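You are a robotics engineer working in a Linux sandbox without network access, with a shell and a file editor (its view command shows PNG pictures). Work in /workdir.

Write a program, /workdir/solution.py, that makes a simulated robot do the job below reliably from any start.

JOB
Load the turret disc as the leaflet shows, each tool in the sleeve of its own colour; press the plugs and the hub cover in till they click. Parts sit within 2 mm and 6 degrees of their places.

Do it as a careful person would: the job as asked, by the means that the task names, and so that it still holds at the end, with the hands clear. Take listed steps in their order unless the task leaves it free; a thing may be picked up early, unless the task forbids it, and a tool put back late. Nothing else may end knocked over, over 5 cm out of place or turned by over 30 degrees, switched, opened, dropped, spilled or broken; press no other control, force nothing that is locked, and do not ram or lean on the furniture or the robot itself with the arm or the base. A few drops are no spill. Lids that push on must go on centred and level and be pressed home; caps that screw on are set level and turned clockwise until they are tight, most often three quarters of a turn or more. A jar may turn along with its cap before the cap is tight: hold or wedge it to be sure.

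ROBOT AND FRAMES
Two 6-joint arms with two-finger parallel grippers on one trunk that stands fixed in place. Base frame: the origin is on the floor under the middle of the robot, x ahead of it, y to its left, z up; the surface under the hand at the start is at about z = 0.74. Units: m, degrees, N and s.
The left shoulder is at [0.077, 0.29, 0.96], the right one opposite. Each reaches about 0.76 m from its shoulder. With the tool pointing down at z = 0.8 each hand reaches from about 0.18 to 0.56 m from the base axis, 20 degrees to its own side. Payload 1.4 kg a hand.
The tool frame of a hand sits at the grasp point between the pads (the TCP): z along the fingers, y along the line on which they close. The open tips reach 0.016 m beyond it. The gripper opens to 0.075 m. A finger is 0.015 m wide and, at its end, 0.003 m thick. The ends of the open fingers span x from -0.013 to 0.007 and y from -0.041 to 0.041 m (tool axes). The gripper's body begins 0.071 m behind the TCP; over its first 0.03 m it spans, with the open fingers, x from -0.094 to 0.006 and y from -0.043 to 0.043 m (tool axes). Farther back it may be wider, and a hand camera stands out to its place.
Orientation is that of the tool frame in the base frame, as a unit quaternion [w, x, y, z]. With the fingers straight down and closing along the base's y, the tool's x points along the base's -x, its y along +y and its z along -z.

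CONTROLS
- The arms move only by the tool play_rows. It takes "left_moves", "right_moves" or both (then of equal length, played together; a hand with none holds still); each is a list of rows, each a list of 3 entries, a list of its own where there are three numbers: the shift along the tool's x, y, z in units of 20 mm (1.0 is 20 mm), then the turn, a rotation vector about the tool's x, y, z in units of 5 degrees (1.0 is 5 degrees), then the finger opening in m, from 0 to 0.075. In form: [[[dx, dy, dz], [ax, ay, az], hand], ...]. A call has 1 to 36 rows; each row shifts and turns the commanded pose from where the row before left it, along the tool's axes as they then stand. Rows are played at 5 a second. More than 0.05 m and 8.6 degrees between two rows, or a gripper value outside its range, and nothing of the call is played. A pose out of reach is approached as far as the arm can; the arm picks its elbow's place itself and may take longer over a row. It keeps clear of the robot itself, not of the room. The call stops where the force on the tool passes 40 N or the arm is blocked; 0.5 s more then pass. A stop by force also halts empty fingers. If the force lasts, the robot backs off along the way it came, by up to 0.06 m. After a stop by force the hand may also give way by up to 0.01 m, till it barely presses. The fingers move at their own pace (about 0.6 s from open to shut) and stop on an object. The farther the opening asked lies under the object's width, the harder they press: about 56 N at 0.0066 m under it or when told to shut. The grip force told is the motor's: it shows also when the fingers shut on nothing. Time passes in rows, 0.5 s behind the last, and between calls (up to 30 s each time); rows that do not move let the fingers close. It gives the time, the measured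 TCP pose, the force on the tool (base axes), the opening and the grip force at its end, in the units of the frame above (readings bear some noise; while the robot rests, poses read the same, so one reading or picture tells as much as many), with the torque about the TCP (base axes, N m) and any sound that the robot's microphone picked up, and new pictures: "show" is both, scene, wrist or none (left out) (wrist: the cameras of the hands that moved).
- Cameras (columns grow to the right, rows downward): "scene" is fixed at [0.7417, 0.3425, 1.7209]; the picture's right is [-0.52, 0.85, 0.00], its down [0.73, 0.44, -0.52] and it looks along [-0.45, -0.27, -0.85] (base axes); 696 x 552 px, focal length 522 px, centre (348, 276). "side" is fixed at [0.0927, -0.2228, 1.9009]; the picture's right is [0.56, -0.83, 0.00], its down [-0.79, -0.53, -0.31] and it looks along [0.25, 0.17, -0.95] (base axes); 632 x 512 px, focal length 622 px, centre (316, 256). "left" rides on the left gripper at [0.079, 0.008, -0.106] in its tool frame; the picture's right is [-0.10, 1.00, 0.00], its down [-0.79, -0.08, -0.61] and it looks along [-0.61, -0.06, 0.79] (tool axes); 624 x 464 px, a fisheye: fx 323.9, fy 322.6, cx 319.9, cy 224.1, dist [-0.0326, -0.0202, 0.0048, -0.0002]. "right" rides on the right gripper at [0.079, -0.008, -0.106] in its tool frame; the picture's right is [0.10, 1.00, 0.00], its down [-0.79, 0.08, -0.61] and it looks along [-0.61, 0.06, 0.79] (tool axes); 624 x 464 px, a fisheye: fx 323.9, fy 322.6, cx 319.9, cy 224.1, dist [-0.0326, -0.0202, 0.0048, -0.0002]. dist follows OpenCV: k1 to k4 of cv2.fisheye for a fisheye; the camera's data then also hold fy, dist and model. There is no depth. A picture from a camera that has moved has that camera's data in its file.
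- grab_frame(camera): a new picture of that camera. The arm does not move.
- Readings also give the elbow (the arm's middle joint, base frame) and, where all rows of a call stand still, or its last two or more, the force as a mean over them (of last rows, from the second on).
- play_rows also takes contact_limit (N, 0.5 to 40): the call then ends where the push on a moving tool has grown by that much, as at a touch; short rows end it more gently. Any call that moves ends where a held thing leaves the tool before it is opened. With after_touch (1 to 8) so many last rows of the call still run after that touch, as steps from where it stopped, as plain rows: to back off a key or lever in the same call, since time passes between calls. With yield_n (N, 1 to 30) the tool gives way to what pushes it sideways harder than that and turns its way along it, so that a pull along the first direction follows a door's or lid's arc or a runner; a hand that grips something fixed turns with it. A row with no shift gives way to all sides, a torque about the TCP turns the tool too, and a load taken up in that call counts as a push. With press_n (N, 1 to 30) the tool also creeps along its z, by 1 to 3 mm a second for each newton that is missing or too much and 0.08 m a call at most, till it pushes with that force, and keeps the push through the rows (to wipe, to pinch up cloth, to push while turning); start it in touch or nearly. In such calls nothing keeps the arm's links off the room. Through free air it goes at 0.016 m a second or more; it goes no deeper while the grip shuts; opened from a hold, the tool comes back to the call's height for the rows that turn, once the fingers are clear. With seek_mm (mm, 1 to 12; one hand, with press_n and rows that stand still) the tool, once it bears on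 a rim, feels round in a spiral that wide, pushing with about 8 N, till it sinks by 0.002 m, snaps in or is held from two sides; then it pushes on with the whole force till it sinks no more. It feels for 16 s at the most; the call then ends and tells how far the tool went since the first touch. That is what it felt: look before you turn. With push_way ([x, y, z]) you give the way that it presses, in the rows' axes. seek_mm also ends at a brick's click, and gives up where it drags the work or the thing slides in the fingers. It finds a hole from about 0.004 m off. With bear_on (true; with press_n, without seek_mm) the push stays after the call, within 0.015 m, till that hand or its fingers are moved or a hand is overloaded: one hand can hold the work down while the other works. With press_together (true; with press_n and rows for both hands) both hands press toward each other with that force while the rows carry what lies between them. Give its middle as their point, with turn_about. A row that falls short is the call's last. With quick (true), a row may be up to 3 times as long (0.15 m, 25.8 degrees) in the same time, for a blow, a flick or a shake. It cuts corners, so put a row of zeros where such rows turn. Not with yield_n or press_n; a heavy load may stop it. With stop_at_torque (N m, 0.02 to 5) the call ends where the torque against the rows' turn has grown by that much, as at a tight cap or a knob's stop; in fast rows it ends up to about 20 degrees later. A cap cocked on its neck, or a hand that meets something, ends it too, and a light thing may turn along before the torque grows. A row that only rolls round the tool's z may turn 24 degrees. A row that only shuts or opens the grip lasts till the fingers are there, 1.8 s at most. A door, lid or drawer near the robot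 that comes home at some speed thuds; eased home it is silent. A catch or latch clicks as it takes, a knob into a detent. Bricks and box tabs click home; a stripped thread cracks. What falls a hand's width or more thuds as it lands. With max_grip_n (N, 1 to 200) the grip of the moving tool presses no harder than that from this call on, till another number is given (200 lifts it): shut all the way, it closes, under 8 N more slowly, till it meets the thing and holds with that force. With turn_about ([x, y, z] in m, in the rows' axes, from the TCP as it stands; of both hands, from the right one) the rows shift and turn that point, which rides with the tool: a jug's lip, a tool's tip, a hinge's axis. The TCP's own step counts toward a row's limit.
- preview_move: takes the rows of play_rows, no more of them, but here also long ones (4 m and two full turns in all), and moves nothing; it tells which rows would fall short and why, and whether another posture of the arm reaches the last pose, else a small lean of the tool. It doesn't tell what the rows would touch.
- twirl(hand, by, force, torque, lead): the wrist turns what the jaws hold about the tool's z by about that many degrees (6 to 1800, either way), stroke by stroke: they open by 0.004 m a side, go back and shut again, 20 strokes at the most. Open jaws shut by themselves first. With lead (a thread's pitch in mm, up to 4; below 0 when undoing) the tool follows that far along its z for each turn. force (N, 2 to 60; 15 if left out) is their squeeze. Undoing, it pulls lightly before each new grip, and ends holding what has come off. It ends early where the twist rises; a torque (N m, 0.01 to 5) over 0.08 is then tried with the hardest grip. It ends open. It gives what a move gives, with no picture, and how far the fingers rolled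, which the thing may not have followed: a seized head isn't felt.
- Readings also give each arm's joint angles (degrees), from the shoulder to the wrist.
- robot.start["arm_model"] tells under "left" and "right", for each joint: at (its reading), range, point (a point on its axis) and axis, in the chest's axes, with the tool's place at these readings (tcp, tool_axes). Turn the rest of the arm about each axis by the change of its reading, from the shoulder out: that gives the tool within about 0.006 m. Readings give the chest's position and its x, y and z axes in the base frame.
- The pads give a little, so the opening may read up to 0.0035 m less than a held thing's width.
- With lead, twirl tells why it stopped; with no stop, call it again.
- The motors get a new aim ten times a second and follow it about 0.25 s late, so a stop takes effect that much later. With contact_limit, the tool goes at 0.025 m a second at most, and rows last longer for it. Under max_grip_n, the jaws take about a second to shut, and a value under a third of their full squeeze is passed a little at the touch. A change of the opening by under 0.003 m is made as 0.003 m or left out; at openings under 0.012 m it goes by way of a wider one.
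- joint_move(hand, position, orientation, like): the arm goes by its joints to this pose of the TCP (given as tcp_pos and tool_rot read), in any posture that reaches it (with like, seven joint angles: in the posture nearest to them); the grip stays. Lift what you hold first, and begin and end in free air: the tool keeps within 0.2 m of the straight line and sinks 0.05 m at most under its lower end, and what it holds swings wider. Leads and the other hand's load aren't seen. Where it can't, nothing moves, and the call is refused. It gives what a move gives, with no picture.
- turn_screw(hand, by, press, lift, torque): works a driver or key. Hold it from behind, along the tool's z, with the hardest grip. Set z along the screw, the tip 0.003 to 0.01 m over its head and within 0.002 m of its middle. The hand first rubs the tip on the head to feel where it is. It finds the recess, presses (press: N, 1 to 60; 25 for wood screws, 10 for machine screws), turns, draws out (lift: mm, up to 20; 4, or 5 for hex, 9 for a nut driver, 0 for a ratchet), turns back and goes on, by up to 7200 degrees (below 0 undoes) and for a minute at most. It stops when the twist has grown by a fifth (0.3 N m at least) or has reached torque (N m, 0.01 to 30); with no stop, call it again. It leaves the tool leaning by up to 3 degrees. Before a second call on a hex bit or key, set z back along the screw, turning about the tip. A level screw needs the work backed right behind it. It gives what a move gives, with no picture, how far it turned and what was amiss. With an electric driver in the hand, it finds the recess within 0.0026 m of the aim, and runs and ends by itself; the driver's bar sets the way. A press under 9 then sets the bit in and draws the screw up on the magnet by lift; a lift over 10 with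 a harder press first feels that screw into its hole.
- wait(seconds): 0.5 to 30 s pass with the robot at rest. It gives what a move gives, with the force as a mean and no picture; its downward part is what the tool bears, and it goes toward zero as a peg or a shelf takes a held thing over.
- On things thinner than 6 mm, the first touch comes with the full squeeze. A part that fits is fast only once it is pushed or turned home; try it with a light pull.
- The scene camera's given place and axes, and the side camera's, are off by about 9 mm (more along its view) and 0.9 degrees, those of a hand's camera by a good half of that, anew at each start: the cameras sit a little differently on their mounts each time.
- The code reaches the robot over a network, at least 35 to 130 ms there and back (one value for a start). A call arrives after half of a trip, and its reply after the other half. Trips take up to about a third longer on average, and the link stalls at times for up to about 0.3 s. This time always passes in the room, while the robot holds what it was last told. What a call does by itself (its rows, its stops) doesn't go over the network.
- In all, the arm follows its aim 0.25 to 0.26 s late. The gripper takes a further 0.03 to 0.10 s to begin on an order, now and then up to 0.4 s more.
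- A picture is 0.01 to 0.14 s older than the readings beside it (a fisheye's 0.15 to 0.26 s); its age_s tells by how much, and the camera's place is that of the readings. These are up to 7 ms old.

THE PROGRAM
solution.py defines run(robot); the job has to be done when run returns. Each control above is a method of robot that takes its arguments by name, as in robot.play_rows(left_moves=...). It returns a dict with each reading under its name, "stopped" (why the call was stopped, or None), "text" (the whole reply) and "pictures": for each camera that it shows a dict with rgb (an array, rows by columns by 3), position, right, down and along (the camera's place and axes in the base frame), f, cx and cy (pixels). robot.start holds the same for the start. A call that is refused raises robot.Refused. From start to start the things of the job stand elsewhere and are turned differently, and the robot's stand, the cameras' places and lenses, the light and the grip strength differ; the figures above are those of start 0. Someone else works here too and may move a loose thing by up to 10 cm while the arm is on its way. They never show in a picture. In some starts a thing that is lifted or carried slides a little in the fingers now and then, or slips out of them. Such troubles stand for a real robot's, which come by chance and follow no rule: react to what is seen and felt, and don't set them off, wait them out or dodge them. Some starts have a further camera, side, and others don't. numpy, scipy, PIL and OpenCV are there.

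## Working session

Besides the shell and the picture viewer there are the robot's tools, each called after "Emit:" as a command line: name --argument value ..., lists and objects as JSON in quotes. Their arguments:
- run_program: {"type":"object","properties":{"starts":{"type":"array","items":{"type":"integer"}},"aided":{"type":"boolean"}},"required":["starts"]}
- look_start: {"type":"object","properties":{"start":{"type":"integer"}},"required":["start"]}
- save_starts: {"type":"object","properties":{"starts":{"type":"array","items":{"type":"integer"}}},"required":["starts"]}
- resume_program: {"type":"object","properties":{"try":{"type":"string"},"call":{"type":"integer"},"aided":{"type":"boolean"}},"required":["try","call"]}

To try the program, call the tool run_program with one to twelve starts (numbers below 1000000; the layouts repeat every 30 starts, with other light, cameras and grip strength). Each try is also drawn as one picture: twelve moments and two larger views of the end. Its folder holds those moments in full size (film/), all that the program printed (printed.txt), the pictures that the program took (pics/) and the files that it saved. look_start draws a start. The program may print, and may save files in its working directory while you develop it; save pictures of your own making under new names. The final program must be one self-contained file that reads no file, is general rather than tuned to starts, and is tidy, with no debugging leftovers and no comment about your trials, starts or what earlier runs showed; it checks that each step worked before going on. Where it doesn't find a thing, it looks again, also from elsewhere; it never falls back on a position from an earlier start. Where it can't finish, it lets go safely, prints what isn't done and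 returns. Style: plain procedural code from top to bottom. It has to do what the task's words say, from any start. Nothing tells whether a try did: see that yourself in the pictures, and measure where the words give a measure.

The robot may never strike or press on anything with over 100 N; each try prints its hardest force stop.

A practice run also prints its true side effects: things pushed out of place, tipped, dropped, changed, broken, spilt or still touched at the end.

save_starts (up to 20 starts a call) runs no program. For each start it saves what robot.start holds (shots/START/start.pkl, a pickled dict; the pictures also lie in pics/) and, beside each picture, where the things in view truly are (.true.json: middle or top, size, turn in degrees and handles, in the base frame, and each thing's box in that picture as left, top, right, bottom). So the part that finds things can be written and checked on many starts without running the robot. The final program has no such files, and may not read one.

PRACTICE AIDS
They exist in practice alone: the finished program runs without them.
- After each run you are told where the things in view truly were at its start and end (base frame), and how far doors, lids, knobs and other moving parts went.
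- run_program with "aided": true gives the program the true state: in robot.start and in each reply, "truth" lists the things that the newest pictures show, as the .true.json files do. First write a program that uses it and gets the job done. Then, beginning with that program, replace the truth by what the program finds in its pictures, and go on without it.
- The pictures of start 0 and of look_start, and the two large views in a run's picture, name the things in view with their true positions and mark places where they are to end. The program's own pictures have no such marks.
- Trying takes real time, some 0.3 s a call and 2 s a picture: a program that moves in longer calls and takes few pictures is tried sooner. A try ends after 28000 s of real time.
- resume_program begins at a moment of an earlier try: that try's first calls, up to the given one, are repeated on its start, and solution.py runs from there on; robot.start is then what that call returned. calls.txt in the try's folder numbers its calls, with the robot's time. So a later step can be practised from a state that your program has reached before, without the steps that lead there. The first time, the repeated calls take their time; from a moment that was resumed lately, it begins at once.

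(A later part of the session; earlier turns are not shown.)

```bash
cd /workdir && cat src/j_look.py src/l_job.py
```

```text
# ---------------------------------------------------------------- looking closely

def observe(job, arm, reply, afresh=False):
    """Corrects the hand's pose by the known things in a reply's picture, and returns the view."""
    view, held = seen_in(arm, reply), arm["held"]
    at_disc = distance(view["tool"], job["disc"]["pose"]) < 0.115
    marks = [job["disc"]] + [part for part in job["parts"] if part is not held and (part["done"] or not at_disc)]
    marks += [thing for thing in job["fixtures"] if thing["kind"] == "rack" and not at_disc]
    if held:
        held["pose"] = view["tool"] @ arm["grip"]
    moved = [dict(mark) for mark in marks]
    shift, reach = (0.004, 18) if afresh else (0.002, 9)
    result = fit(moved, [view], others(job, *marks), [shift] * 3 + [0.4 * DEG] * 3, reach, pose(view["tool"][:3, 3]))
    correction = marks[0]["pose"] @ inverse(moved[0]["pose"])
    note("  observe", mm(carry(correction, view["tool"][:3, 3]) - view["tool"][:3, 3]), deg(to_six(correction)[3:]), "%.2f %.0f" % (result["share"], result["amount"]))  #dev
    if result["share"] < 0.5 and not afresh:
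        arm["nudge"] = np.eye(4)
        return observe(job, arm, play(job, arm, [arm["command"]], True), True)
    if result["share"] > 0.35:
        arm["nudge"] = correction @ arm["nudge"]
    return keep_view(job, place_view(view, tool_now(arm)))  #dev
    return place_view(view, tool_now(arm))


def presence(job, part, views):
    """How well a part's colours show at its place, and how much of it is in sure sight, clear of the platform's edge."""
    return agreement(part, views, others(job, part) + [make_thing("platform", pose([0.015, 0, TABLE]))])


def confirm(job, part, views):
    """Refits a loose part to these pictures; tells whether it is there, as far as they show its place."""
    if presence(job, part, views)[1] < 0.2:
        note("  confirm", part["name"], "HIDDEN") if len(views) == 1 else 0  #dev
        return True
    trial = settle(dict(part), views, others(job, part), 12, 0.9)
    note("  confirm", part["name"], mm((trial["pose"] - part["pose"])[:3, 3]), "%.2f %.2f seen %.2f" % (trial["colours"], trial["share"], trial["seen"])) if len(views) == 1 or trial["rating"] < 0.8 else 0  #dev
    there = trial["colours"] > -0.1 and trial["share"] > 0.43
    if there:
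        part["pose"] = trial["pose"]
    return there


def moved_away(job, view):
    """The loose parts near the hand whose places are plainly empty, leaving out those that were doubted before."""
    near = [part for part in loose(job) if distance(part["pose"], view["tool"]) < 0.17 and part["name"] not in job["doubted"]]
    gone = [part for part in near for colours, seen in [presence(job, part, [view])] if colours < -0.55 and seen > 0.4]
    job["doubted"] += [part["name"] for part in gone]
    return gone


def squared(grip, nominal):
    """The pads centre a part and square it, but leave it free to slide and to pivot between them."""
    shift = to_six(pose(-PAD) @ grip @ inverse(nominal) @ pose(PAD))
    return pose(PAD) @ from_six(shift * [1, 0, 1, 0, 1, 0]) @ pose(-PAD) @ nominal


def fit_in_hand(job, arm, view, grip, slide, pivot, reach):
    """Fits the held part to a picture, beginning from a grip; returns a rating and the grip found."""
    trial, scene = dict(arm["held"], pose=view["tool"] @ grip), others(job, arm["held"])
    along = trial["pose"][:3, 2]
    across = unit(np.cross(view["tool"][:3, 1], along))
    frame = pose(carry(view["tool"], PAD), np.stack([across, np.cross(along, across), along], 1))
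    for width in (reach, 4):
        result = fit([trial], [view], scene, [0.0012, 0.0004, slide, 0.4 * DEG, pivot * DEG, 0.4 * DEG], width, frame)
    return result["share"] + agreement(trial, [view], scene)[0] / 3, inverse(view["tool"]) @ trial["pose"]


def check_grip(job, arm, view):
    """Measures how the part sits in the fingers, where it may have slid down or pivoted."""
    part = arm["held"]
    rating, arm["grip"] = fit_in_hand(job, arm, view, arm["taken"], 0.0012, 1.5, 6)
    first = rating  #dev
    if rating < 0.75:
        slides = np.arange(0, part["shape"]["corners"][:, 2].max() - hold_of(part)["from top"], 0.006)
        trials = [fit_in_hand(job, arm, view, arm["taken"] @ pose(-slide * UP), 0.003, 5, 16) for slide in slides]
        better, grip = max(trials, key=lambda trial: trial[0])
        if better > rating + 0.1:
            rating, arm["grip"], arm["taken"] = better, grip, grip  #dev
            arm["grip"] = arm["taken"] = grip
    part["pose"] = view["tool"] @ arm["grip"]
    d = to_six(pose(-PAD) @ arm["grip"] @ inverse(arm["first"]) @ pose(PAD)); note("  grip", mm(d[:3]), deg(d[3:]), "%.2f" % first, "SLID %.2f" % rating if rating != first else "")  #dev


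def forget(job, part):
    note("LOST", part["name"]); mark_lost(job)  #dev
    job["parts"] = without(job["parts"], [part])


# ---------------------------------------------------------------- searching

VANTAGES = (tool_pose((0, 0, 0), FACINGS[:, None, None], np.arange(-15, 61, 15)[:, None] * DEG)
            @ pose(np.outer(np.arange(0.1, 0.33, 0.025), [-0.1, 0, -1]))).reshape(-1, 4, 4)


def look_from(job, vantage):
    vantage["arm"]["opening"] = 0.075
    return observe(job, vantage["arm"], travel(job, vantage["arm"], vantage["tool"], True))


def vantages(job, place, part):
    """Three poses from which the hands' cameras see a place, or the part there, from near by and from different sides."""
    maps, tools, options, chosen = relief(others(job, part)), pose(place) @ VANTAGES, [], []
    for arm in job["arms"]:
        q, eyes = readings_for(arm, tools), (tools @ arm["mount"])[:, :3, 3] - place
        fits = (joint_room(arm, q) > 5 * DEG) & (arm["side"] * tools[:, 1, 3] > -0.08)
        fits[fits] = cruise_room(dict(arm, opening=0.075), np.maximum(maps, LOWEST_CRUISE), q[fits]) == len(MARGINS)
        costs = np.linalg.norm(eyes, axis=1) + 0.2 * is_hidden(arm, maps, place, tools) + 0.02 * (q[:, 4:] ** 2).sum(1)
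        options += [dict(arm=arm, tool=tools[k], way=unit(eyes[k]), cost=costs[k]) for k in np.nonzero(fits)[0]]

    def cost(option):
        return option["cost"] + sum(0.25 * np.exp(6 * (option["way"] @ each["way"] - 1)) + 0.04 * (option["arm"] is not each["arm"]) for each in chosen)

    while options and len(chosen) < 3:
        chosen.append(min(options, key=cost))
    return chosen


def look_closely(job, views, place, part=None):
    """Adds close pictures of a place to these, and searches there anew."""
    note("  closely", mm(place), part["name"] if part else "")  #dev
    views += [dict(look_from(job, vantage), aim=place) for vantage in vantages(job, place, part)]
    job["parts"] = without(job["parts"], [part])
    known = loose(job)
    find_parts(job, views, place[:2] - 0.09, place[:2] + 0.09)
    for reamer in without(loose(job, "green tool"), known):
        note("  streaks %.2f %.2f" % tuple(streakiness(each, views[-3:]) for each in (reamer["pose"], upside_down(reamer))))  #dev
        if not any(np.linalg.norm(socket[:3, 3] - reamer["pose"][:3, 3]) < 0.003 for socket in sockets(job, "green tool")):
            reamer["pose"] = max(reamer["pose"], upside_down(reamer), key=lambda each: streakiness(each, views[-3:]))


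def follow_up(job, views, places, count):
    """While a part is missing, looks closely at so many of these places as have not been looked at closely yet."""
    for place in places:
        if count and missing_parts(job) and all(np.linalg.norm((view["aim"] - place)[:2]) > 0.04 for view in views if "aim" in view):
            look_closely(job, views, place)
            count -= 1


def blind_spots(job, place):
    """The places behind the disc and the racks, nearest to this one first."""
    spots = list(carry(job["disc"]["pose"], 0.15 * ring(7, 0.0)[[0, 1, -1]]))
    spots += [middle_of(thing) + [0.09, 0, 0] for thing in job["fixtures"] if thing["kind"] == "rack"]
    return sorted((np.r_[spot[:2], TABLE + 0.015] for spot in spots), key=lambda spot: np.linalg.norm(spot - place))


def recheck(job, views, low, high):
    """Brings the known things of a region up to date with new pictures."""
    find_fixtures(job, views, low - 0.1, high + 0.1)
    for part in loose(job):
        near = nearest_views(views, middle_of(part), 4) if is_within(middle_of(part), low, high) else []
        if near and not confirm(job, part, near):
            forget(job, part)


def search(job, place):
    """Takes new pictures, first round a place and then everywhere, till all the loose parts are known again.

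    What is found fallen or fits poorly is looked at closely, and so are weak signs of what is missing."""
    views, near = [], nearest_views(job["views"], place, 5)
    for olds, low, high in ((near, place[:2] - 0.2, place[:2] + 0.2), (without(job["views"], near), *table_bounds(job))):
        views += [look_from(job, old) for old in sorted(olds, key=lambda view: view["arm"]["parked"])]
        recheck(job, views, low, high)
        known = loose(job)
        signs = find_parts(job, views, low, high)
        for part in without(loose(job), known):
            if part["rating"] < 1.1 or slant(part["pose"]) > 0.01:
                look_closely(job, views, middle_of(part), part)
        follow_up(job, views, signs, 2)
        note("  missing", missing_parts(job))  #dev
        if not missing_parts(job):
            return
    follow_up(job, views, [np.r_[place[:2], TABLE + 0.03]] + blind_spots(job, place), 6)


def lose(job, part):
    forget(job, part)
    search(job, part["pose"][:3, 3])


# ---------------------------------------------------------------- the job

# The leaflet's steps, with the stations counted from 0; within each step the far stations come first.
STEPS = ([("cover", None)] + [("plug", station) for station in (5, 2, 7)] + [("holder", station) for station in (4, 3, 1, 6, 0)]
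         + [(LABELS[station] + " sleeve", station) for station in (4, 3, 1, 6, 0)]
         + [(LABELS[station] + " tool", station) for station in (4, 6, 3, 0, 1)])


def choose_plan(job, parts, seat=None):
    """The best plan that the robot allows for taking one of these parts to a seat, or else just aside; None if there is none."""
    for _ in range(40):
        plans = [plan_aside(job, part) if seat is None else plan_carry(job, part, seat) for part in parts]
        plan = min(plans, key=lambda plan: plan["cost"], default=None)
        if not plan or np.isinf(plan["cost"]):
            return None
        opening = opening_for(plan["part"], plan["gap"])
        if all(is_allowed(job, plan["arm"], place @ plan["grasp"], opening) for place in (plan["part"]["pose"], plan["goal"])):
            return plan
        note("  not allowed", describe(plan))  #dev
        refuse(plan)


def choose_shove(job, name):
    """The best shove that the robot allows for any loose part of this name, or None."""
    for plan in [plan for part in loose(job, name) for plan in plan_shoves(job, part)]:
        start = plan["part"]["pose"] @ plan["grasp"]
        if all(is_allowed(job, plan["arm"], pose(length * plan["way"]) @ start, 0.0) for length in (0, SHOVE)):
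            return plan


def carry_out(job, plan):
    """Follows a plan; tells whether its part is home afterwards."""
    arm, part = plan["arm"], plan["part"]
    try:
        if not pick(job, plan):
            return False
        if not plan["staged"]:
            return put_in(job, arm, plan["goal"])
        set_down(job, arm, plan["goal"])
    except Dropped:
        part["pose"], arm["held"] = held_pose(arm), None
        job["dropped"].append(part["name"])
        set_opening(job, arm, opening_for(part, GAPS[1]))
        lose(job, part)
    except job["robot"].Refused as e: note("REFUSED", e); refuse(plan); arm["held"] and put_aside(job, arm)  #dev
    except job["robot"].Refused:
        refuse(plan)
        if arm["held"]:
            put_aside(job, arm)
    return False


def fetch_early(job):
    """Stands aside the parts behind the disc that could not be reached when their turn comes."""
    for _ in range(3):
        plan = choose_plan(job, [part for part in loose(job) if distance(part["pose"], job["disc"]["pose"]) < 0.23 and gets_shut_in(job, part)])
        if not plan:
            break
        note("EARLY", plan["part"]["name"], describe(plan))  #dev
        carry_out(job, plan)


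def next_plan(job, name, seat):
    """A plan for a part of this name or, where that is hard, for one that stands in its way; None if there is neither."""
    plan = choose_plan(job, loose(job, name), seat)
    if plan and plan["cost"] < 16:
        return plan
    hindrances = [thing for part in loose(job, name) for thing in in_the_way(job, part, seat, plan["cost"] if plan else np.inf)]
    note("  in the way", [thing["name"] for thing in hindrances], describe(plan) if plan else "")  #dev
    return choose_plan(job, hindrances) or plan


def do_step(job, name, station):
    """Brings a part of this name home at a station; tells whether it is."""
    job["step"], seat, searches = (name, station), seat_of(job, name, station), 0
    fetch_early(job)
    for _ in range(20):
        plan = next_plan(job, name, seat)
        note("PLAN", plan["part"]["name"] if plan else name, station, describe(plan) if plan else "NONE")  #dev
        if plan:
            if carry_out(job, plan):
                plan["part"].update(done=True, pose=plan["goal"])
                return True
            continue
        plan = choose_shove(job, name)
        note("SHOVE", describe_shove(plan) if plan else "NONE")  #dev
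        if plan:
            shove(job, plan)
        elif searches < 2:
            searches, doubtful = searches + 1, loose(job, name)
            for part in doubtful:
                forget(job, part)
            search(job, (doubtful[0]["pose"] if doubtful else seat)[:3, 3])
        else:
            break
    return False


def survey(robot):
    """Looks round till the disc is found, then finds the parts. Returns what is known, or None if there is no disc."""
    job = dict(robot=robot, arms=[start_arm(robot.start, hand) for hand in HANDS], clicked=False, parts=[], doubted=[], dropped=[], step=None)
    job["views"] = first_look(job)
    if not learn_room(job, job["views"]):
        job["views"] += look_round(job, SECOND_ROUND)
        if not learn_room(job, job["views"]):
            return None
    find_parts(job, job["views"], *table_bounds(job))
    note("missing", missing_parts(job))  #dev
    return job


def clear_away(job):
    """Empties and parks both hands."""
    for arm in sorted(job["arms"], key=lambda arm: arm["parked"]):
        try:
            if arm["held"]:
                put_aside(job, arm)
            park(job, arm)
        except (Dropped, job["robot"].Refused):
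            print("The", arm["hand"], "hand could not be cleared away.")


def run(robot):
    job, steps = survey(robot), list(STEPS)
    if not job:
        print("Nothing is done: the turret disc was not found.")
        return
    try:
        while steps and do_step(job, *steps[0]):
            steps.pop(0)
    except (Dropped, robot.Refused) as error:
        print("Stopped:", repr(error))
    clear_away(job)
    print("Not done: " + ", ".join(name for name, _ in steps) if steps else "The turret disc is loaded.")
```

```bash
cd /workdir && cat src/k_handle.py dev.py
```

```text
# ---------------------------------------------------------------- taking and setting down

def refuse(plan):
    """Rules a plan's grasp out for as long as the part stays where it is."""
    plan["part"].setdefault("refused", np.zeros((2, len(LEANS), len(FACINGS))))[plan["choice"]] = np.inf


def opening_for(part, gap):
    return min(0.075, hold_of(part)["width"] + 2 * gap)


def over(part, grasp, spare=0.008):
    """A grasp's tool pose, raised till the fingertips pass over the part."""
    tool = part["pose"] @ grasp
    return raised(tool, heights(part["pose"], part["shape"]["corners"]).max() - heights(tool, FINGERTIP).min() + spare)


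def way_out(job, arm):
    """A small step away from what stands close beside the part just taken, so that it does not catch as it rises."""
    tool, steps = tool_now(arm), np.concatenate([np.zeros((1, 3)), 0.005 * ring(8), 0.01 * ring(12)]) + 0.002 * UP
    points = np.concatenate([carry(held_pose(arm), arm["held"]["shape"]["corners"]) + 0.004 * UP, hand_points(arm, arm["joints"], tool, arm["width"])])
    best = np.minimum(clearance(relief(others(job, arm["held"])), points + steps[:, None]), 4).argmax()
    note("  way out", mm(steps[best])) if best else 0  #dev
    return [pose(steps[best]) @ tool] if best else []


def come_over(job, plan, opening):
    """Brings the hand over a plan's part; tells whether that and its neighbours are still there, and else searches for them."""
    arm, part = plan["arm"], plan["part"]
    arm["opening"] = max(arm["opening"], opening)
    for move in (travel, glide):
        reply = move(job, arm, over(part, plan["grasp"]), True)
        if reply["short"]:
            arm["barred"].append(part["pose"] @ plan["grasp"])
            return False
        view = observe(job, arm, reply)
        gone = moved_away(job, view) if confirm(job, part, [view]) else [part]
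        if gone:
            lose(job, gone[0])
            return False
        arm["opening"] = opening
    return True


def come_down(job, plan):
    """Lowers the hand to a plan's pose at its part; tells whether it got there."""
    arm, tool = plan["arm"], plan["part"]["pose"] @ plan["grasp"]
    steer(job, arm, over(plan["part"], plan["grasp"]), within=0.0015)
    short = glide(job, arm, raised(tool, 0.001), pace=0.3)["short"]
    note("  down", mm(miss(arm, tool, PAD)))  #dev
    return not short and np.linalg.norm(steer(job, arm, tool, within=0.0012)) < 0.005


def shove(job, plan):
    """Pushes a part a little way along, and finds it again."""
    arm, part = plan["arm"], plan["part"]
    if come_over(job, plan, 0.0):
        start = part["pose"] @ plan["grasp"]
        arm["barred"].append(start)
        for length in (SHOVE, SHOVE - 0.006) if come_down(job, plan) else ():
            glide(job, arm, pose(length * plan["way"]) @ start, pace=0.12)
            note("  shoved", mm(tool_now(arm)[:3, 3] - start[:3, 3]))  #dev
        lose(job, part)


def has_wrong_end(job, plan):
    """A fallen plug looks alike either way up, but its stem is thinner than its knob."""
    has_stem, wants_stem = plan["arm"]["width"] < 0.0195, abs(LEANS[plan["choice"][1]]) > np.pi / 2
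    return plan["part"]["kind"] == "plug" and "plug" in job["dropped"] and has_stem != wants_stem


def pick(job, plan):
    """Takes the planned part and lifts it free; tells whether that worked."""
    arm, part, grasp, opening = plan["arm"], plan["part"], plan["grasp"], opening_for(plan["part"], plan["gap"])
    if not come_over(job, plan, opening):
        return False
    if come_down(job, plan):
        set_opening(job, arm, 0)
    tool = part["pose"] @ grasp  #dev
    note("  shut", mm(miss(arm, tool, PAD)), "width %.1f" % (arm["width"] * 1000))  #dev
    if abs(arm["width"] + 0.001 - hold_of(part)["width"]) > 0.005:
        set_opening(job, arm, opening)
        refuse(plan)
        return False
    if has_wrong_end(job, plan):
        set_opening(job, arm, opening)
        note("  WRONG END")  #dev
        part["pose"] = upside_down(part)
        return False
    grip = squared(inverse(tool_now(arm)) @ part["pose"], inverse(grasp))
    arm.update(held=part, held_width=arm["width"], taken=grip, grip=grip)
    arm["first"] = grip  #dev
    part.pop("refused", None)
    for aside in way_out(job, arm):
        glide(job, arm, aside, pace=0.2)
    glide(job, arm, raised(tool_now(arm), lift_of(part)), pace=0.3)
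    return True


def held_pose(arm):
    return tool_now(arm) @ arm["grip"]


def holding(arm, place):
    """The tool pose that holds the part at this pose."""
    return place @ inverse(arm["grip"])


def let_go(job, arm, place):
    """Opens the hand with the part at this pose and draws back; returns a view of the part."""
    part = arm["held"]
    arm["trail"] = np.zeros(6)
    glide(job, arm, holding(arm, place))
    arm["held"], part["pose"] = None, place
    set_opening(job, arm, opening_for(part, GAPS[1]))
    return observe(job, arm, glide(job, arm, over(part, inverse(arm["grip"]), 0.018), True, 0.3))


def bring(job, arm, place):
    """Carries the held part to a pose, checking on the way how it sits in the fingers."""
    check_grip(job, arm, observe(job, arm, travel(job, arm, holding(arm, place), True)))
    glide(job, arm, holding(arm, raised(place, 0.005)))
    arm["trail"] = arm["command"] - arm["joints"]
    check_grip(job, arm, observe(job, arm, glide(job, arm, holding(arm, place), True)))


def set_down(job, arm, place):
    """Puts the held part on a free spot of the table."""
    part = arm["held"]
    bring(job, arm, raised(place, 0.005))
    steer(job, arm, holding(arm, raised(place, 0.005)), arm["grip"][:3, 3], 0.0015)
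    glide(job, arm, holding(arm, raised(place, -0.004)), pace=0.15)
    if not confirm(job, part, [let_go(job, arm, pose(above(arm, place) * [1, 1, 0]) @ place)]):
        lose(job, part)


def put_aside(job, arm):
    """Stands the held part on the free spot that is easiest to reach with the present grip."""
    maps = relief(others(job, arm["held"]))
    places = np.concatenate([spot @ spin(2, FACINGS) for spot in free_spots(job, maps, 14)])
    q = readings_for(arm, holding(arm, places))
    room = joint_room(arm, q)
    level = clearance(maps, hand_points(arm, q, holding(arm, places), arm["width"] + 2 * GAPS[0]))
    set_down(job, arm, places[np.argmax(np.minimum(room / (5 * DEG), level) - np.nan_to_num(np.abs(q[:, 4:]).sum(1)) / 4)])


# ---------------------------------------------------------------- putting in

HOVER = 0.004
PROBES = np.r_[np.zeros((2, 3)), 0.001 * ring(4), np.zeros((1, 3)), 0.0018 * ring(5, 0.6)]
PUSH_FITS = ("plug", "cover")


def above(arm, goal):
    """Where the held part's foot is from its goal."""
    return (held_pose(arm) - goal)[:3, 3]


def has_sunk(arm, goal, by):
    """Whether the held part's foot is so deep in its bore."""
    return above(arm, goal)[2] < hold_of(arm["held"])["depth"] - by and np.linalg.norm(above(arm, goal)[:2]) < 0.009


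def find_bore(job, arm, goal):
    """Dips the held part at its bore till its foot is in; tells whether it is."""
    depth, bias = hold_of(arm["held"])["depth"], np.zeros(3)
    for probe in PROBES:
        rim = pose(bias + probe + depth * UP) @ goal
        if np.linalg.norm(steer(job, arm, holding(arm, raised(rim, HOVER)), arm["grip"][:3, 3]) * [1, 1, 0.5]) > 0.005:
            note("  BLOCKED", mm(above(arm, rim)))  #dev
            return False
        before = above(arm, rim)  #dev
        glide(job, arm, holding(arm, raised(rim, -0.01)), pace=0.15)
        note("  dip", mm(before), mm(above(arm, goal) - depth * UP))  #dev
        if has_sunk(arm, goal, 0.0035):
            return True
        touch = pose(held_pose(arm)[:3, 3], goal[:3, :3])
        push(job, arm, [touch], 10)
        note("  push", mm(above(arm, goal) - depth * UP))  #dev
        if has_sunk(arm, goal, 0.0045):
            return True
        check_grip(job, arm, observe(job, arm, push(job, arm, [touch], 4, True)))
        note("  seen", mm(above(arm, goal) - depth * UP))  #dev
        if has_sunk(arm, goal, 0.003):
            return True
        bias = np.clip(bias - 0.5 * (above(arm, goal) - probe) * [1, 1, 0], -0.002, 0.002)
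        glide(job, arm, holding(arm, raised(rim, HOVER + 0.003)))
    return False


def slide_home(job, arm, goal):
    """Lowers a part that is in its bore; where it sticks, it is rocked and twisted under a light push."""
    depth = hold_of(arm["held"])["depth"]
    glide(job, arm, holding(arm, raised(goal, -0.005)), pace=0.25)
    for size in (1, 1.7, 2.5):
        note("  slide", mm(above(arm, goal)))  #dev
        if above(arm, goal)[2] < 0.002:
            break
        middle = pose([0, 0, (depth - above(arm, goal)[2]) / 2])
        turns = np.c_[np.zeros((9, 3)), np.r_[ring(8) * 1.5 + ring(8)[:, 1:2] * 3 * UP, [[0, 0, 0]]] * size * DEG]
        push(job, arm, raised(goal, above(arm, goal)[2] - 0.002) @ middle @ from_six(turns) @ inverse(middle), 3 + 3 * size)
        glide(job, arm, holding(arm, raised(goal, -0.005)), pace=0.25)
    return has_sunk(arm, goal, 0.012)


def press_home(job, arm, goal):
    """Presses the held part harder and harder till it clicks."""
    for force in (14, 22, 30, 38, 46):
        if not job["clicked"]:
            push(job, arm, [goal], force)
            note("  press", force, mm(above(arm, goal)), job["clicked"])  #dev
    return job["clicked"]


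def is_seated(job, part, view, goal):
    """Measures a part that was let go in its bore."""
    trials = []
    for place in (goal, part["pose"]):
        trial = dict(part, pose=place)
        for reach, spread in ((16, 0.006), (4, 0.002)):
            twist = 3 * DEG if part["kind"] == "holder" else 1e-4
            result = fit([trial], [view], others(job, part), [0.0005, 0.0005, spread, 0.5 * DEG, 0.5 * DEG, twist], reach)
        trials.append((result["share"], trial["pose"]))
    share, part["pose"] = max(trials, key=lambda trial: trial[0])
    off = to_six(inverse(goal) @ part["pose"])
    note("  seated?", mm(off[:3]), deg(off[3:]), "%.2f" % share, "%.2f" % agreement(part, [view], others(job, part))[0])  #dev
    return share > 0.45 and abs(off[2]) < 0.0025 and np.linalg.norm(off[:2]) < 0.002 and np.abs(off[3:]).max() < 5 * DEG


def put_in(job, arm, goal):
    """Puts the held part in its seat and lets go of it; tells whether it is home. A part that will not go in is put aside."""
    part = arm["held"]
    for _ in range(2):
        bring(job, arm, raised(goal, hold_of(part)["depth"] + HOVER))
        job["clicked"] = False
        if find_bore(job, arm, goal) and (press_home if part["kind"] in PUSH_FITS else slide_home)(job, arm, goal):
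            view = let_go(job, arm, raised(goal, 0 if job["clicked"] else max(0, above(arm, goal)[2])))
            return is_seated(job, part, view, goal)
        arm["trail"] = np.zeros(6)
        glide(job, arm, raised(tool_now(arm), hold_of(part)["depth"] + 0.015 - min(above(arm, goal)[2], hold_of(part)["depth"])), pace=0.3)
    put_aside(job, arm)
    lose(job, part)
    return False
"""dev driver: exec'd after lib"""
from lib import *
import lib, os
STATE=dict(job=None,t0=time.time(),views=None,aided=None)
def mm(v): return '('+' '.join('%.1f'%(x*1000) for x in v)+')'
def deg(v): return '['+' '.join('%.1f'%(x/DEG) for x in v)+']'
def note(*a):
    j=STATE['job']; print(('%4d'%j['robot'].n) if j else '   -',*a,flush=True)
def note_reply(job,arm,r):
    STATE['job']=job; STATE['reply']=r; e=extra(r)
    if r.get('truth') and r['pictures']:
        T=r['truth']; T=T['things'] if isinstance(T,dict) else T
        STATE['truths']=(STATE.get('truths',[])+[(job['robot'].n,t) for t in T])[-300:]
    e=' | '.join(x for x in e.split(' | ') if not x.startswith(('pictures','picture','played','force, mean','left','right')) or 'reach' in x or 'short' in x)
    if r['stopped'] or 'heard' in e or 'reach' in r['text'] or 'short' in r['text']: note('    !',r['stopped'],e[:230])
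def true_state(thing):
    c=carry(thing['pose'],thing['shape']['middle'])
    T=[(n,t) for n,t in STATE.get('truths',[]) if TNAME.get(t['name'],t['name'].replace(' reducing',''))==thing['name'] and n>STATE.get('lost_at',0)]
    if not T: return ''
    n,t=min(T,key=lambda x:np.linalg.norm(np.array(x[1]['centre'])-c))
    return ' TRUE off %s tilt %s'%(mm(np.array(t['centre'])-c),t.get('tilt'))
def mark_lost(job): STATE['lost_at']=job['robot'].n
def keep_view(job,view):
    if STATE['views'] is not None: STATE['views'].append(dict(view,n=job['robot'].n,things=[dict(t) for t in everything(job)],live=everything(job),truth=STATE['reply'].get('truth')))
    return view
def describe(p):
    a=p['arm']; T=p['part']['pose']@p['grasp']; q0=readings_for(a,T)/DEG; q1=readings_for(a,p['goal']@p['grasp'])/DEG
    return '%s c%.1f lean%d j456 %d,%d,%d>%d,%d,%d gap%.0f at %s%s'%(a['hand'],p['cost'],round(LEANS[p['choice'][1]]/DEG),*q0[3:],*q1[3:],p['gap']*1000,mm(p['part']['pose'][:3,3]),' STAGED '+mm(p['goal'][:2,3]) if p['staged'] else '')
def describe_shove(p):
    a=p['arm']; T=p['part']['pose']@p['grasp']; q=readings_for(a,T)/DEG
    return '%s c%.1f way%d lean%d j3-6 %d,%d,%d,%d tip%s at %s'%(a['hand'],p['cost'],round(np.arctan2(p['way'][1],p['way'][0])/DEG),np.arccos(-T[2,2])/DEG,*q[2:],mm(carry(T,[0,0,0.0155])-carry(p['part']['pose'],p['part']['shape']['balance'])),mm(carry(p['part']['pose'],p['part']['shape']['balance'])))
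for _n in ('true_state','mark_lost','describe_shove','mm','deg','note','note_reply','keep_view','describe'): setattr(lib,_n,globals()[_n])
def save_job(job,path):
    j={k:v for k,v in job.items() if k not in('robot','candidates')}; j['n']=job['robot'].n
    class P(pickle.Pickler):
        def persistent_id(s,o):
            if isinstance(o,np.ndarray) and o.ndim==3 and o.shape[0]>400 or isinstance(o,dict) and 'solids' in o: return 0
    P(open(path,'wb')).dump(j)
def load_job(path,robot):
    class U(pickle.Unpickler):
        def persistent_load(s,i): return None
    job=U(open(path,'rb')).load(); job['robot']=robot; robot.n=job.pop('n'); STATE['job']=job
    job.setdefault('dropped',[])
    for a in job['arms']:
        a.setdefault('barred',[]); L=a['lens']; L['rays']=make_lens(dict(f=L['focal'][0],fy=L['focal'][1],cx=L['centre'][0],cy=L['centre'][1],dist=L['bend'][:-1][::-1],rgb=np.zeros((*L['valid'].shape,3),np.uint8)))['rays']
    for v in job['views']: v['hand']=gripper(v['tool'],v['width'])
    for t in everything(job): t['shape']=SHAPES[t['name']]
    return job
class SlimP(pickle.Pickler):
    def persistent_id(s,o):
        if isinstance(o,np.ndarray) and o.ndim==3 and o.shape[0]>400 or isinstance(o,dict) and 'solids' in o: return 0
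def dump_case(job,tag,views,**extra):
    """saves a job's state with some views, for offline work"""
    if not STATE.get('dump'): return
    j={k:v for k,v in job.items() if k not in('robot','candidates','views')}; j['n']=job['robot'].n
    j['views']=[dict(v,jpg=cv2.imencode('.jpg',v['rgb'],[1,97,cv2.IMWRITE_JPEG_SAMPLING_FACTOR,cv2.IMWRITE_JPEG_SAMPLING_FACTOR_444])[1]) for v in views]
    j.update(extra,truths=[t for n,t in STATE.get('truths',[]) if n>STATE.get('lost_at',0)])
    SlimP(open('%s%s_%04d.pkl'%(STATE['dump'],tag,j['n']),'wb')).dump(j)
def load_case(path):
    class R: pass
    job=load_job(path,R())
    for v in job['views']: v['rgb']=cv2.imdecode(v.pop('jpg'),cv2.IMREAD_COLOR)
    if 'thing' in job: job['thing']['shape']=SHAPES[job['thing']['name']]
    STATE.update(truths=[(1,t) for t in job['truths']],lost_at=0)
    return job
FIND=lib.find_parts
def find_and_dump(job,views,low,high):
    if job['parts'] or STATE.get('dump_all'): dump_case(job,'find',views,low=low,high=high)
    return FIND(job,views,low,high)
lib.find_parts=find_and_dump; lib.dump_case=dump_case
TRAVEL=lib.travel
def drill(job,arm,tool,*a,**k):
    """recovery drill: lets go of the held part on the way"""
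    rng=STATE.get('drill')
    if rng and arm['held']:
        STATE['drill']=None; now=tool_now(arm)
        if rng.random()<0.9: glide(job,arm,raised(now,rng.uniform(0.03,0.075)),pace=0.6)
        else: TRAVEL(job,arm,now@from_six(to_six(inverse(now)@tool)*rng.uniform(0.15,0.7)))
        note('DRILL',arm['held']['name'],mm(held_pose(arm)[:3,3]))
        arm['opening']=arm['width']+0.004; glide(job,arm,raised(tool_now(arm),0.025),pace=0.25); raise Dropped
    return TRAVEL(job,arm,tool,*a,**k)
lib.travel=drill
SEARCH,NEXT=lib.search,lib.next_plan
def drill_search(job,place):
    SEARCH(job,place)
    for name in missing_parts(job):
        note('GONE',name,[(t['centre'],t['tilt']) for n,t in STATE.get('truths',[]) if TNAME.get(t['name'],t['name'].replace(' reducing',''))==name and n>STATE.get('lost_at',0) and all(np.linalg.norm(middle_of(p)-t['centre'])>0.035 for p in job['parts'] if p['name']==name)][-1:]); lib.PARTS.remove(name)
def drill_next(job,name,seat):
    if job['robot'].n>STATE['limit'] or not loose(job,name) and name not in missing_parts(job): raise TimeoutError
    return NEXT(job,name,seat)
def drive(robot,resume=None,upto=99,drops=0):
    """resume=(checkpoint file, step index)"""
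    step=lib.do_step; count=[0]
    def do_step(job,name,station):
        k=count[0]; count[0]+=1
        if resume and k<resume[1] or k>=upto: return True
        if not isinstance(robot,Replay): save_job(job,'ck%02d.pkl'%k)
        note('STEP',k,name,station,'sim %.0f real %.0f cpu %.0f'%(STATE.get('reply',{}).get('time',0),time.time()-STATE['t0'],time.process_time()))
        if not drops: return step(job,name,station)
        if station in job.setdefault('failed',[]): return True
        rng=np.random.default_rng([k,int(job['disc']['pose'][0,3]*1e7)]); STATE['drill']=rng if rng.random()<drops*dict(cover=0,plug=0.6).get(name,1) or name=='green tool' else None
        if robot.n>1500: return True
        STATE['limit']=robot.n+230
        try: ok=step(job,name,station)
        except TimeoutError: ok=False; note('BUDGET')
        if not ok: note('FAILED',name,station); job['failed']+=[station]*(name!='plug')
        return True
    lib.do_step=do_step
    if drops: lib.search,lib.next_plan=drill_search,drill_next
    if resume: lib.survey=lambda r: load_job(resume[0],r)
    try: lib.run(robot)
    except EOFError: pass
    except Exception:
        import traceback; traceback.print_exc(file=sys.stdout)
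    note('END sim %.0f real %.0f cpu %.0f'%(STATE.get('reply',{}).get('time',0),time.time()-STATE['t0'],time.process_time()))
def live(robot,**kw):
    STATE['dump']='./'; sys.stdout=open('out.txt','w',buffering=1); drive(Log(robot),**kw)
class Replay:
    """plays back a log; n0 = call count at which the log began"""
    def __init__(s,run,n0=0,stop=10**9):
        s.f=open('/workdir/runs/%s/log.pkl'%run,'rb'); s.start=s.next()[2]; s.n=n0; s.at=n0; s.stop=stop; s.Refused=KeyError
    def next(s,decode=True):
        n,kw,r=pickle.load(s.f)
        for p in r['pictures'].values() if decode else (): p['rgb']=cv2.imdecode(p.pop('png'),cv2.IMREAD_COLOR)
        return n,kw,r
    def __getattr__(s,name):
        def f(**kw):
            if s.n>=s.stop: raise EOFError
            while s.at<s.n: s.next(False); s.at+=1
            n,k,r=s.next(); s.n+=1; s.at+=1
            if n!=name or k.get('show')!=kw.get('show'): print('REPLAY DIVERGED',s.n); raise EOFError
            return r
        return f
```

```bash
cd /workdir && cat lg.sh ov.sh t68.py t69.py sub.py rp.py; ls runs | tail -12
```

```text
#!/bin/bash
awk -v a=$2 -v b=$3 '$1+0>=a&&$1+0<=b' /workdir/runs/$1/out.txt | grep -vE "${4:-travel|observe}" | tr -s ' ' | cut -c1-${5:-130}
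#!/bin/bash
# one line per step of a run
awk '/STEP/{if(s)print s" calls "$1-n0; s=$3" "$4" "$5" @"$1":"; n0=$1} /DRILL/{s=s" D"} /left the tool/{s=s" slip"} / found /{match($0,/tilt [0-9]+/); s=s" f"substr($0,RSTART+5,RLENGTH-5)} /PLAN/{if($0~/NONE/)s=s" none"; else if($0~/STAGED/)s=s" S"; else s=s" P"} /SHOVE/{if($0!~/NONE/)s=s" shove"} /closely/{s=s" c"} /GONE/{s=s" GONE"} /WRONG END/{s=s" end"} /stopped in row.*force/{s=s" STOP"} /EARLY/{s=s" early"} /missing \[.+\]/{s=s" ?"} /FAILED/{s=s" FAILED"} /REFUSED/{s=s" REF"} /Traceback/{s=s" CRASH"} /Stopped/{s=s" STOPPED"} /END/{print s" calls "$1-n0; print}' runs/$1/out.txt | cut -c1-${2:-190} | grep -v ': P calls' | grep -v ': S P calls'
"""prints when things truly moved in an aided run: run name-regex"""
import pickle,sys,re,numpy as np
f=open('runs/%s/log.pkl'%sys.argv[1],'rb'); last={}; n=-1
while True:
    try: k,kw,r=pickle.load(f)
    except EOFError: break
    n+=1; T=r.get('truth') or []; T=T['things'] if isinstance(T,dict) else T
    for t in T if r['pictures'] else ():
        if re.search(sys.argv[2],t['name']):
            c=np.array(t['centre'])
            if t['name'] not in last or np.linalg.norm(c-last[t['name']][1])>0.002: print(last.get(t['name'],[0])[0],n,t['name'],c,t['tilt'])
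            last[t['name']]=(n,c)
"""prints readings of calls a..b: run a b hand"""
import pickle,sys,numpy as np
from rb import extra
f=open('runs/%s/log.pkl'%sys.argv[1],'rb'); n=-1; h=sys.argv[4]
while n<int(sys.argv[3]):
    k,kw,r=pickle.load(f); n+=1
    if n>=int(sys.argv[2]) and h+'_force' in r: print(n,k[:4],len(kw.get(h+'_moves',[])),r[h+'_tcp_pos'],r[h+'_force'],r[h+'_width'],list(r['pictures']),r['stopped'] or '',[l[:80] for l in r['text'].split('\n') if 'heard' in l])
def sub(p,a,b):
    p='/workdir/'+p if '/' in p or p.endswith('.py') else __import__('glob').glob('/workdir/src/%s_*.py'%p)[0]
    s=open(p).read(); assert s.count(a)>=1,(p,a); open(p,'w').write(s.replace(a,b))
"""python rp.py run step [stopcall] : replays a logged run from a checkpoint"""
from dev import *
import dev
def rp(run,k,stop=10**9,upto=99,n0=0,quiet=False,drops=0):
    import importlib
    STATE['views']=[]; saved=(lib.do_step,lib.survey); out=sys.stdout
    if quiet: sys.stdout=open('/dev/null','w')
    drive(Replay(run,n0,stop),resume=('/workdir/runs/%s/ck%02d.pkl'%(run,k),k) if k>=0 else None,upto=upto,drops=drops)
    lib.do_step,lib.survey=saved; sys.stdout=out
    return STATE['views']
if __name__=='__main__': rp(sys.argv[1],*map(int,sys.argv[2:]))
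031_start46
031_start58
032_start100
032_start107
033_start62
033_start64
033_start66
033_start69
033_start71
033_start73
033_start77
033_start80
```

```bash
cd /workdir && ./lg.sh 033_start73 800 930 'observe|travel|grip ' 200 | head -90; python t68.py 033_start73 twist
```

```text
 800 confirm white sleeve (-0.0 -0.5 -0.0) 0.87 0.80 seen 1.49
 801 confirm white sleeve (0.4 0.9 0.0) 0.80 0.79 seen 1.03
 805 down (1.8 0.3 5.3)
 808 shut (0.2 0.1 0.1) width 30.8
 808 way out (5.0 0.0 2.0)
 818 dip (0.7 -0.0 3.1) (1.1 1.5 -3.8)
 819 slide (0.3 1.8 1.6)
 822 seated? (-0.2 -0.1 0.2) [0.1 -0.1 -0.0] 0.85 0.89
 822 STEP 10 green sleeve 3 sim 1944 real 2008 cpu 477
 824 PLAN green sleeve 3 right c0.4 lean8 j456 -61,1,-4>-25,1,-8 gap8 at (230.4 -84.2 740.1)
 825 confirm green sleeve (-0.0 0.4 -0.0) 0.53 0.77 seen 1.66
 826 confirm green sleeve (0.2 0.1 -0.0) 0.19 0.46 seen 1.76
 830 down (1.3 -0.2 3.0)
 834 shut (0.3 0.1 -1.1) width 30.5
 836 DRILL green sleeve (230.4 -84.3 806.9)
 838 LOST green sleeve
 845 found green sleeve (222.1 -88.6 752.1) tilt 82 rating 1.32 share 0.76 TRUE off (-21.1 -4.7 0.4) tilt 82
 845 closely (207.1 -98.3 754.6) green sleeve
 851 found green sleeve (222.2 -88.7 752.3) tilt 82 rating 0.95 share 0.66 TRUE off (-21.2 -4.6 0.4) tilt 82
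 851 missing []
 853 not allowed left c49.3 lean-94 j456 -76,-11,97>-63,-10,62 gap8 at (222.2 -88.7 752.3) STAGED (288.9 245.5)
 854 not allowed right c65.0 lean-94 j456 -37,-6,-23>-12,3,0 gap8 at (222.2 -88.7 752.3) STAGED (268.9 85.5)
 854 in the way [] 
 854 PLAN green sleeve 3 NONE
 856 SHOVE right c41.5 way60 lean6 j3-6 46,-55,1,-40 tip(-18.0 -31.2 -6.1) at (205.5 -99.6 754.9)
 857 confirm green sleeve HIDDEN
 858 ! None right hand out of reach, approached as far as the arm can: row 3 (row 3: the arm would meet the robot's body; short by 0.006 m and 0.0 degrees) | stops so far: 1, the hardest at 54 N
 860 in the way [] 
 860 PLAN green sleeve 3 NONE
 875 SHOVE right c55.2 way60 lean2 j3-6 48,-57,1,-36 tip(-11.3 -31.6 3.8) at (205.5 -99.6 754.9)
 876 confirm green sleeve HIDDEN
 877 confirm green sleeve HIDDEN
 878 down (4.2 2.5 3.7)
 882 shoved (19.9 29.8 0.8)
 883 shoved (14.2 24.7 0.2)
 883 LOST green sleeve
 890 confirm blue tool (1.4 1.3 -0.0) -0.90 0.21 seen 0.88
 890 LOST blue tool
 890 found green sleeve (210.8 -17.9 752.1) tilt 82 rating 1.27 share 0.76 
 890 closely (193.5 -13.3 754.6) green sleeve
 896 found green sleeve (211.0 -18.7 752.2) tilt 82 rating 0.81 share 0.56 TRUE off (-17.9 -3.5 0.4) tilt 82
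 896 closely (184.4 -197.6 759.0) 
 901 ! None right hand out of reach, approached as far as the arm can: row 21 (row 21: the arm would meet the robot's body; short by 0.007 m and 3.0 degrees) | stops so far: 1, the hardest at 54 N
 905 missing ['blue tool']
 921 confirm green sleeve (-0.0 -0.1 -0.0) 0.21 0.48 seen 5.39
 921 missing ['blue tool']
 921 closely (222.2 -88.7 770.0) 
 926 closely (496.2 -153.8 755.0) 
0 0 twist drill [ 0.44  -0.296  0.798] 0
783 791 twist drill [ 0.239 -0.165  0.938] 0
791 793 twist drill [ 0.235 -0.166  0.799] 1
793 797 twist drill [ 0.238 -0.165  0.794] 0
877 885 twist drill [ 0.157 -0.217  0.746] 90
```

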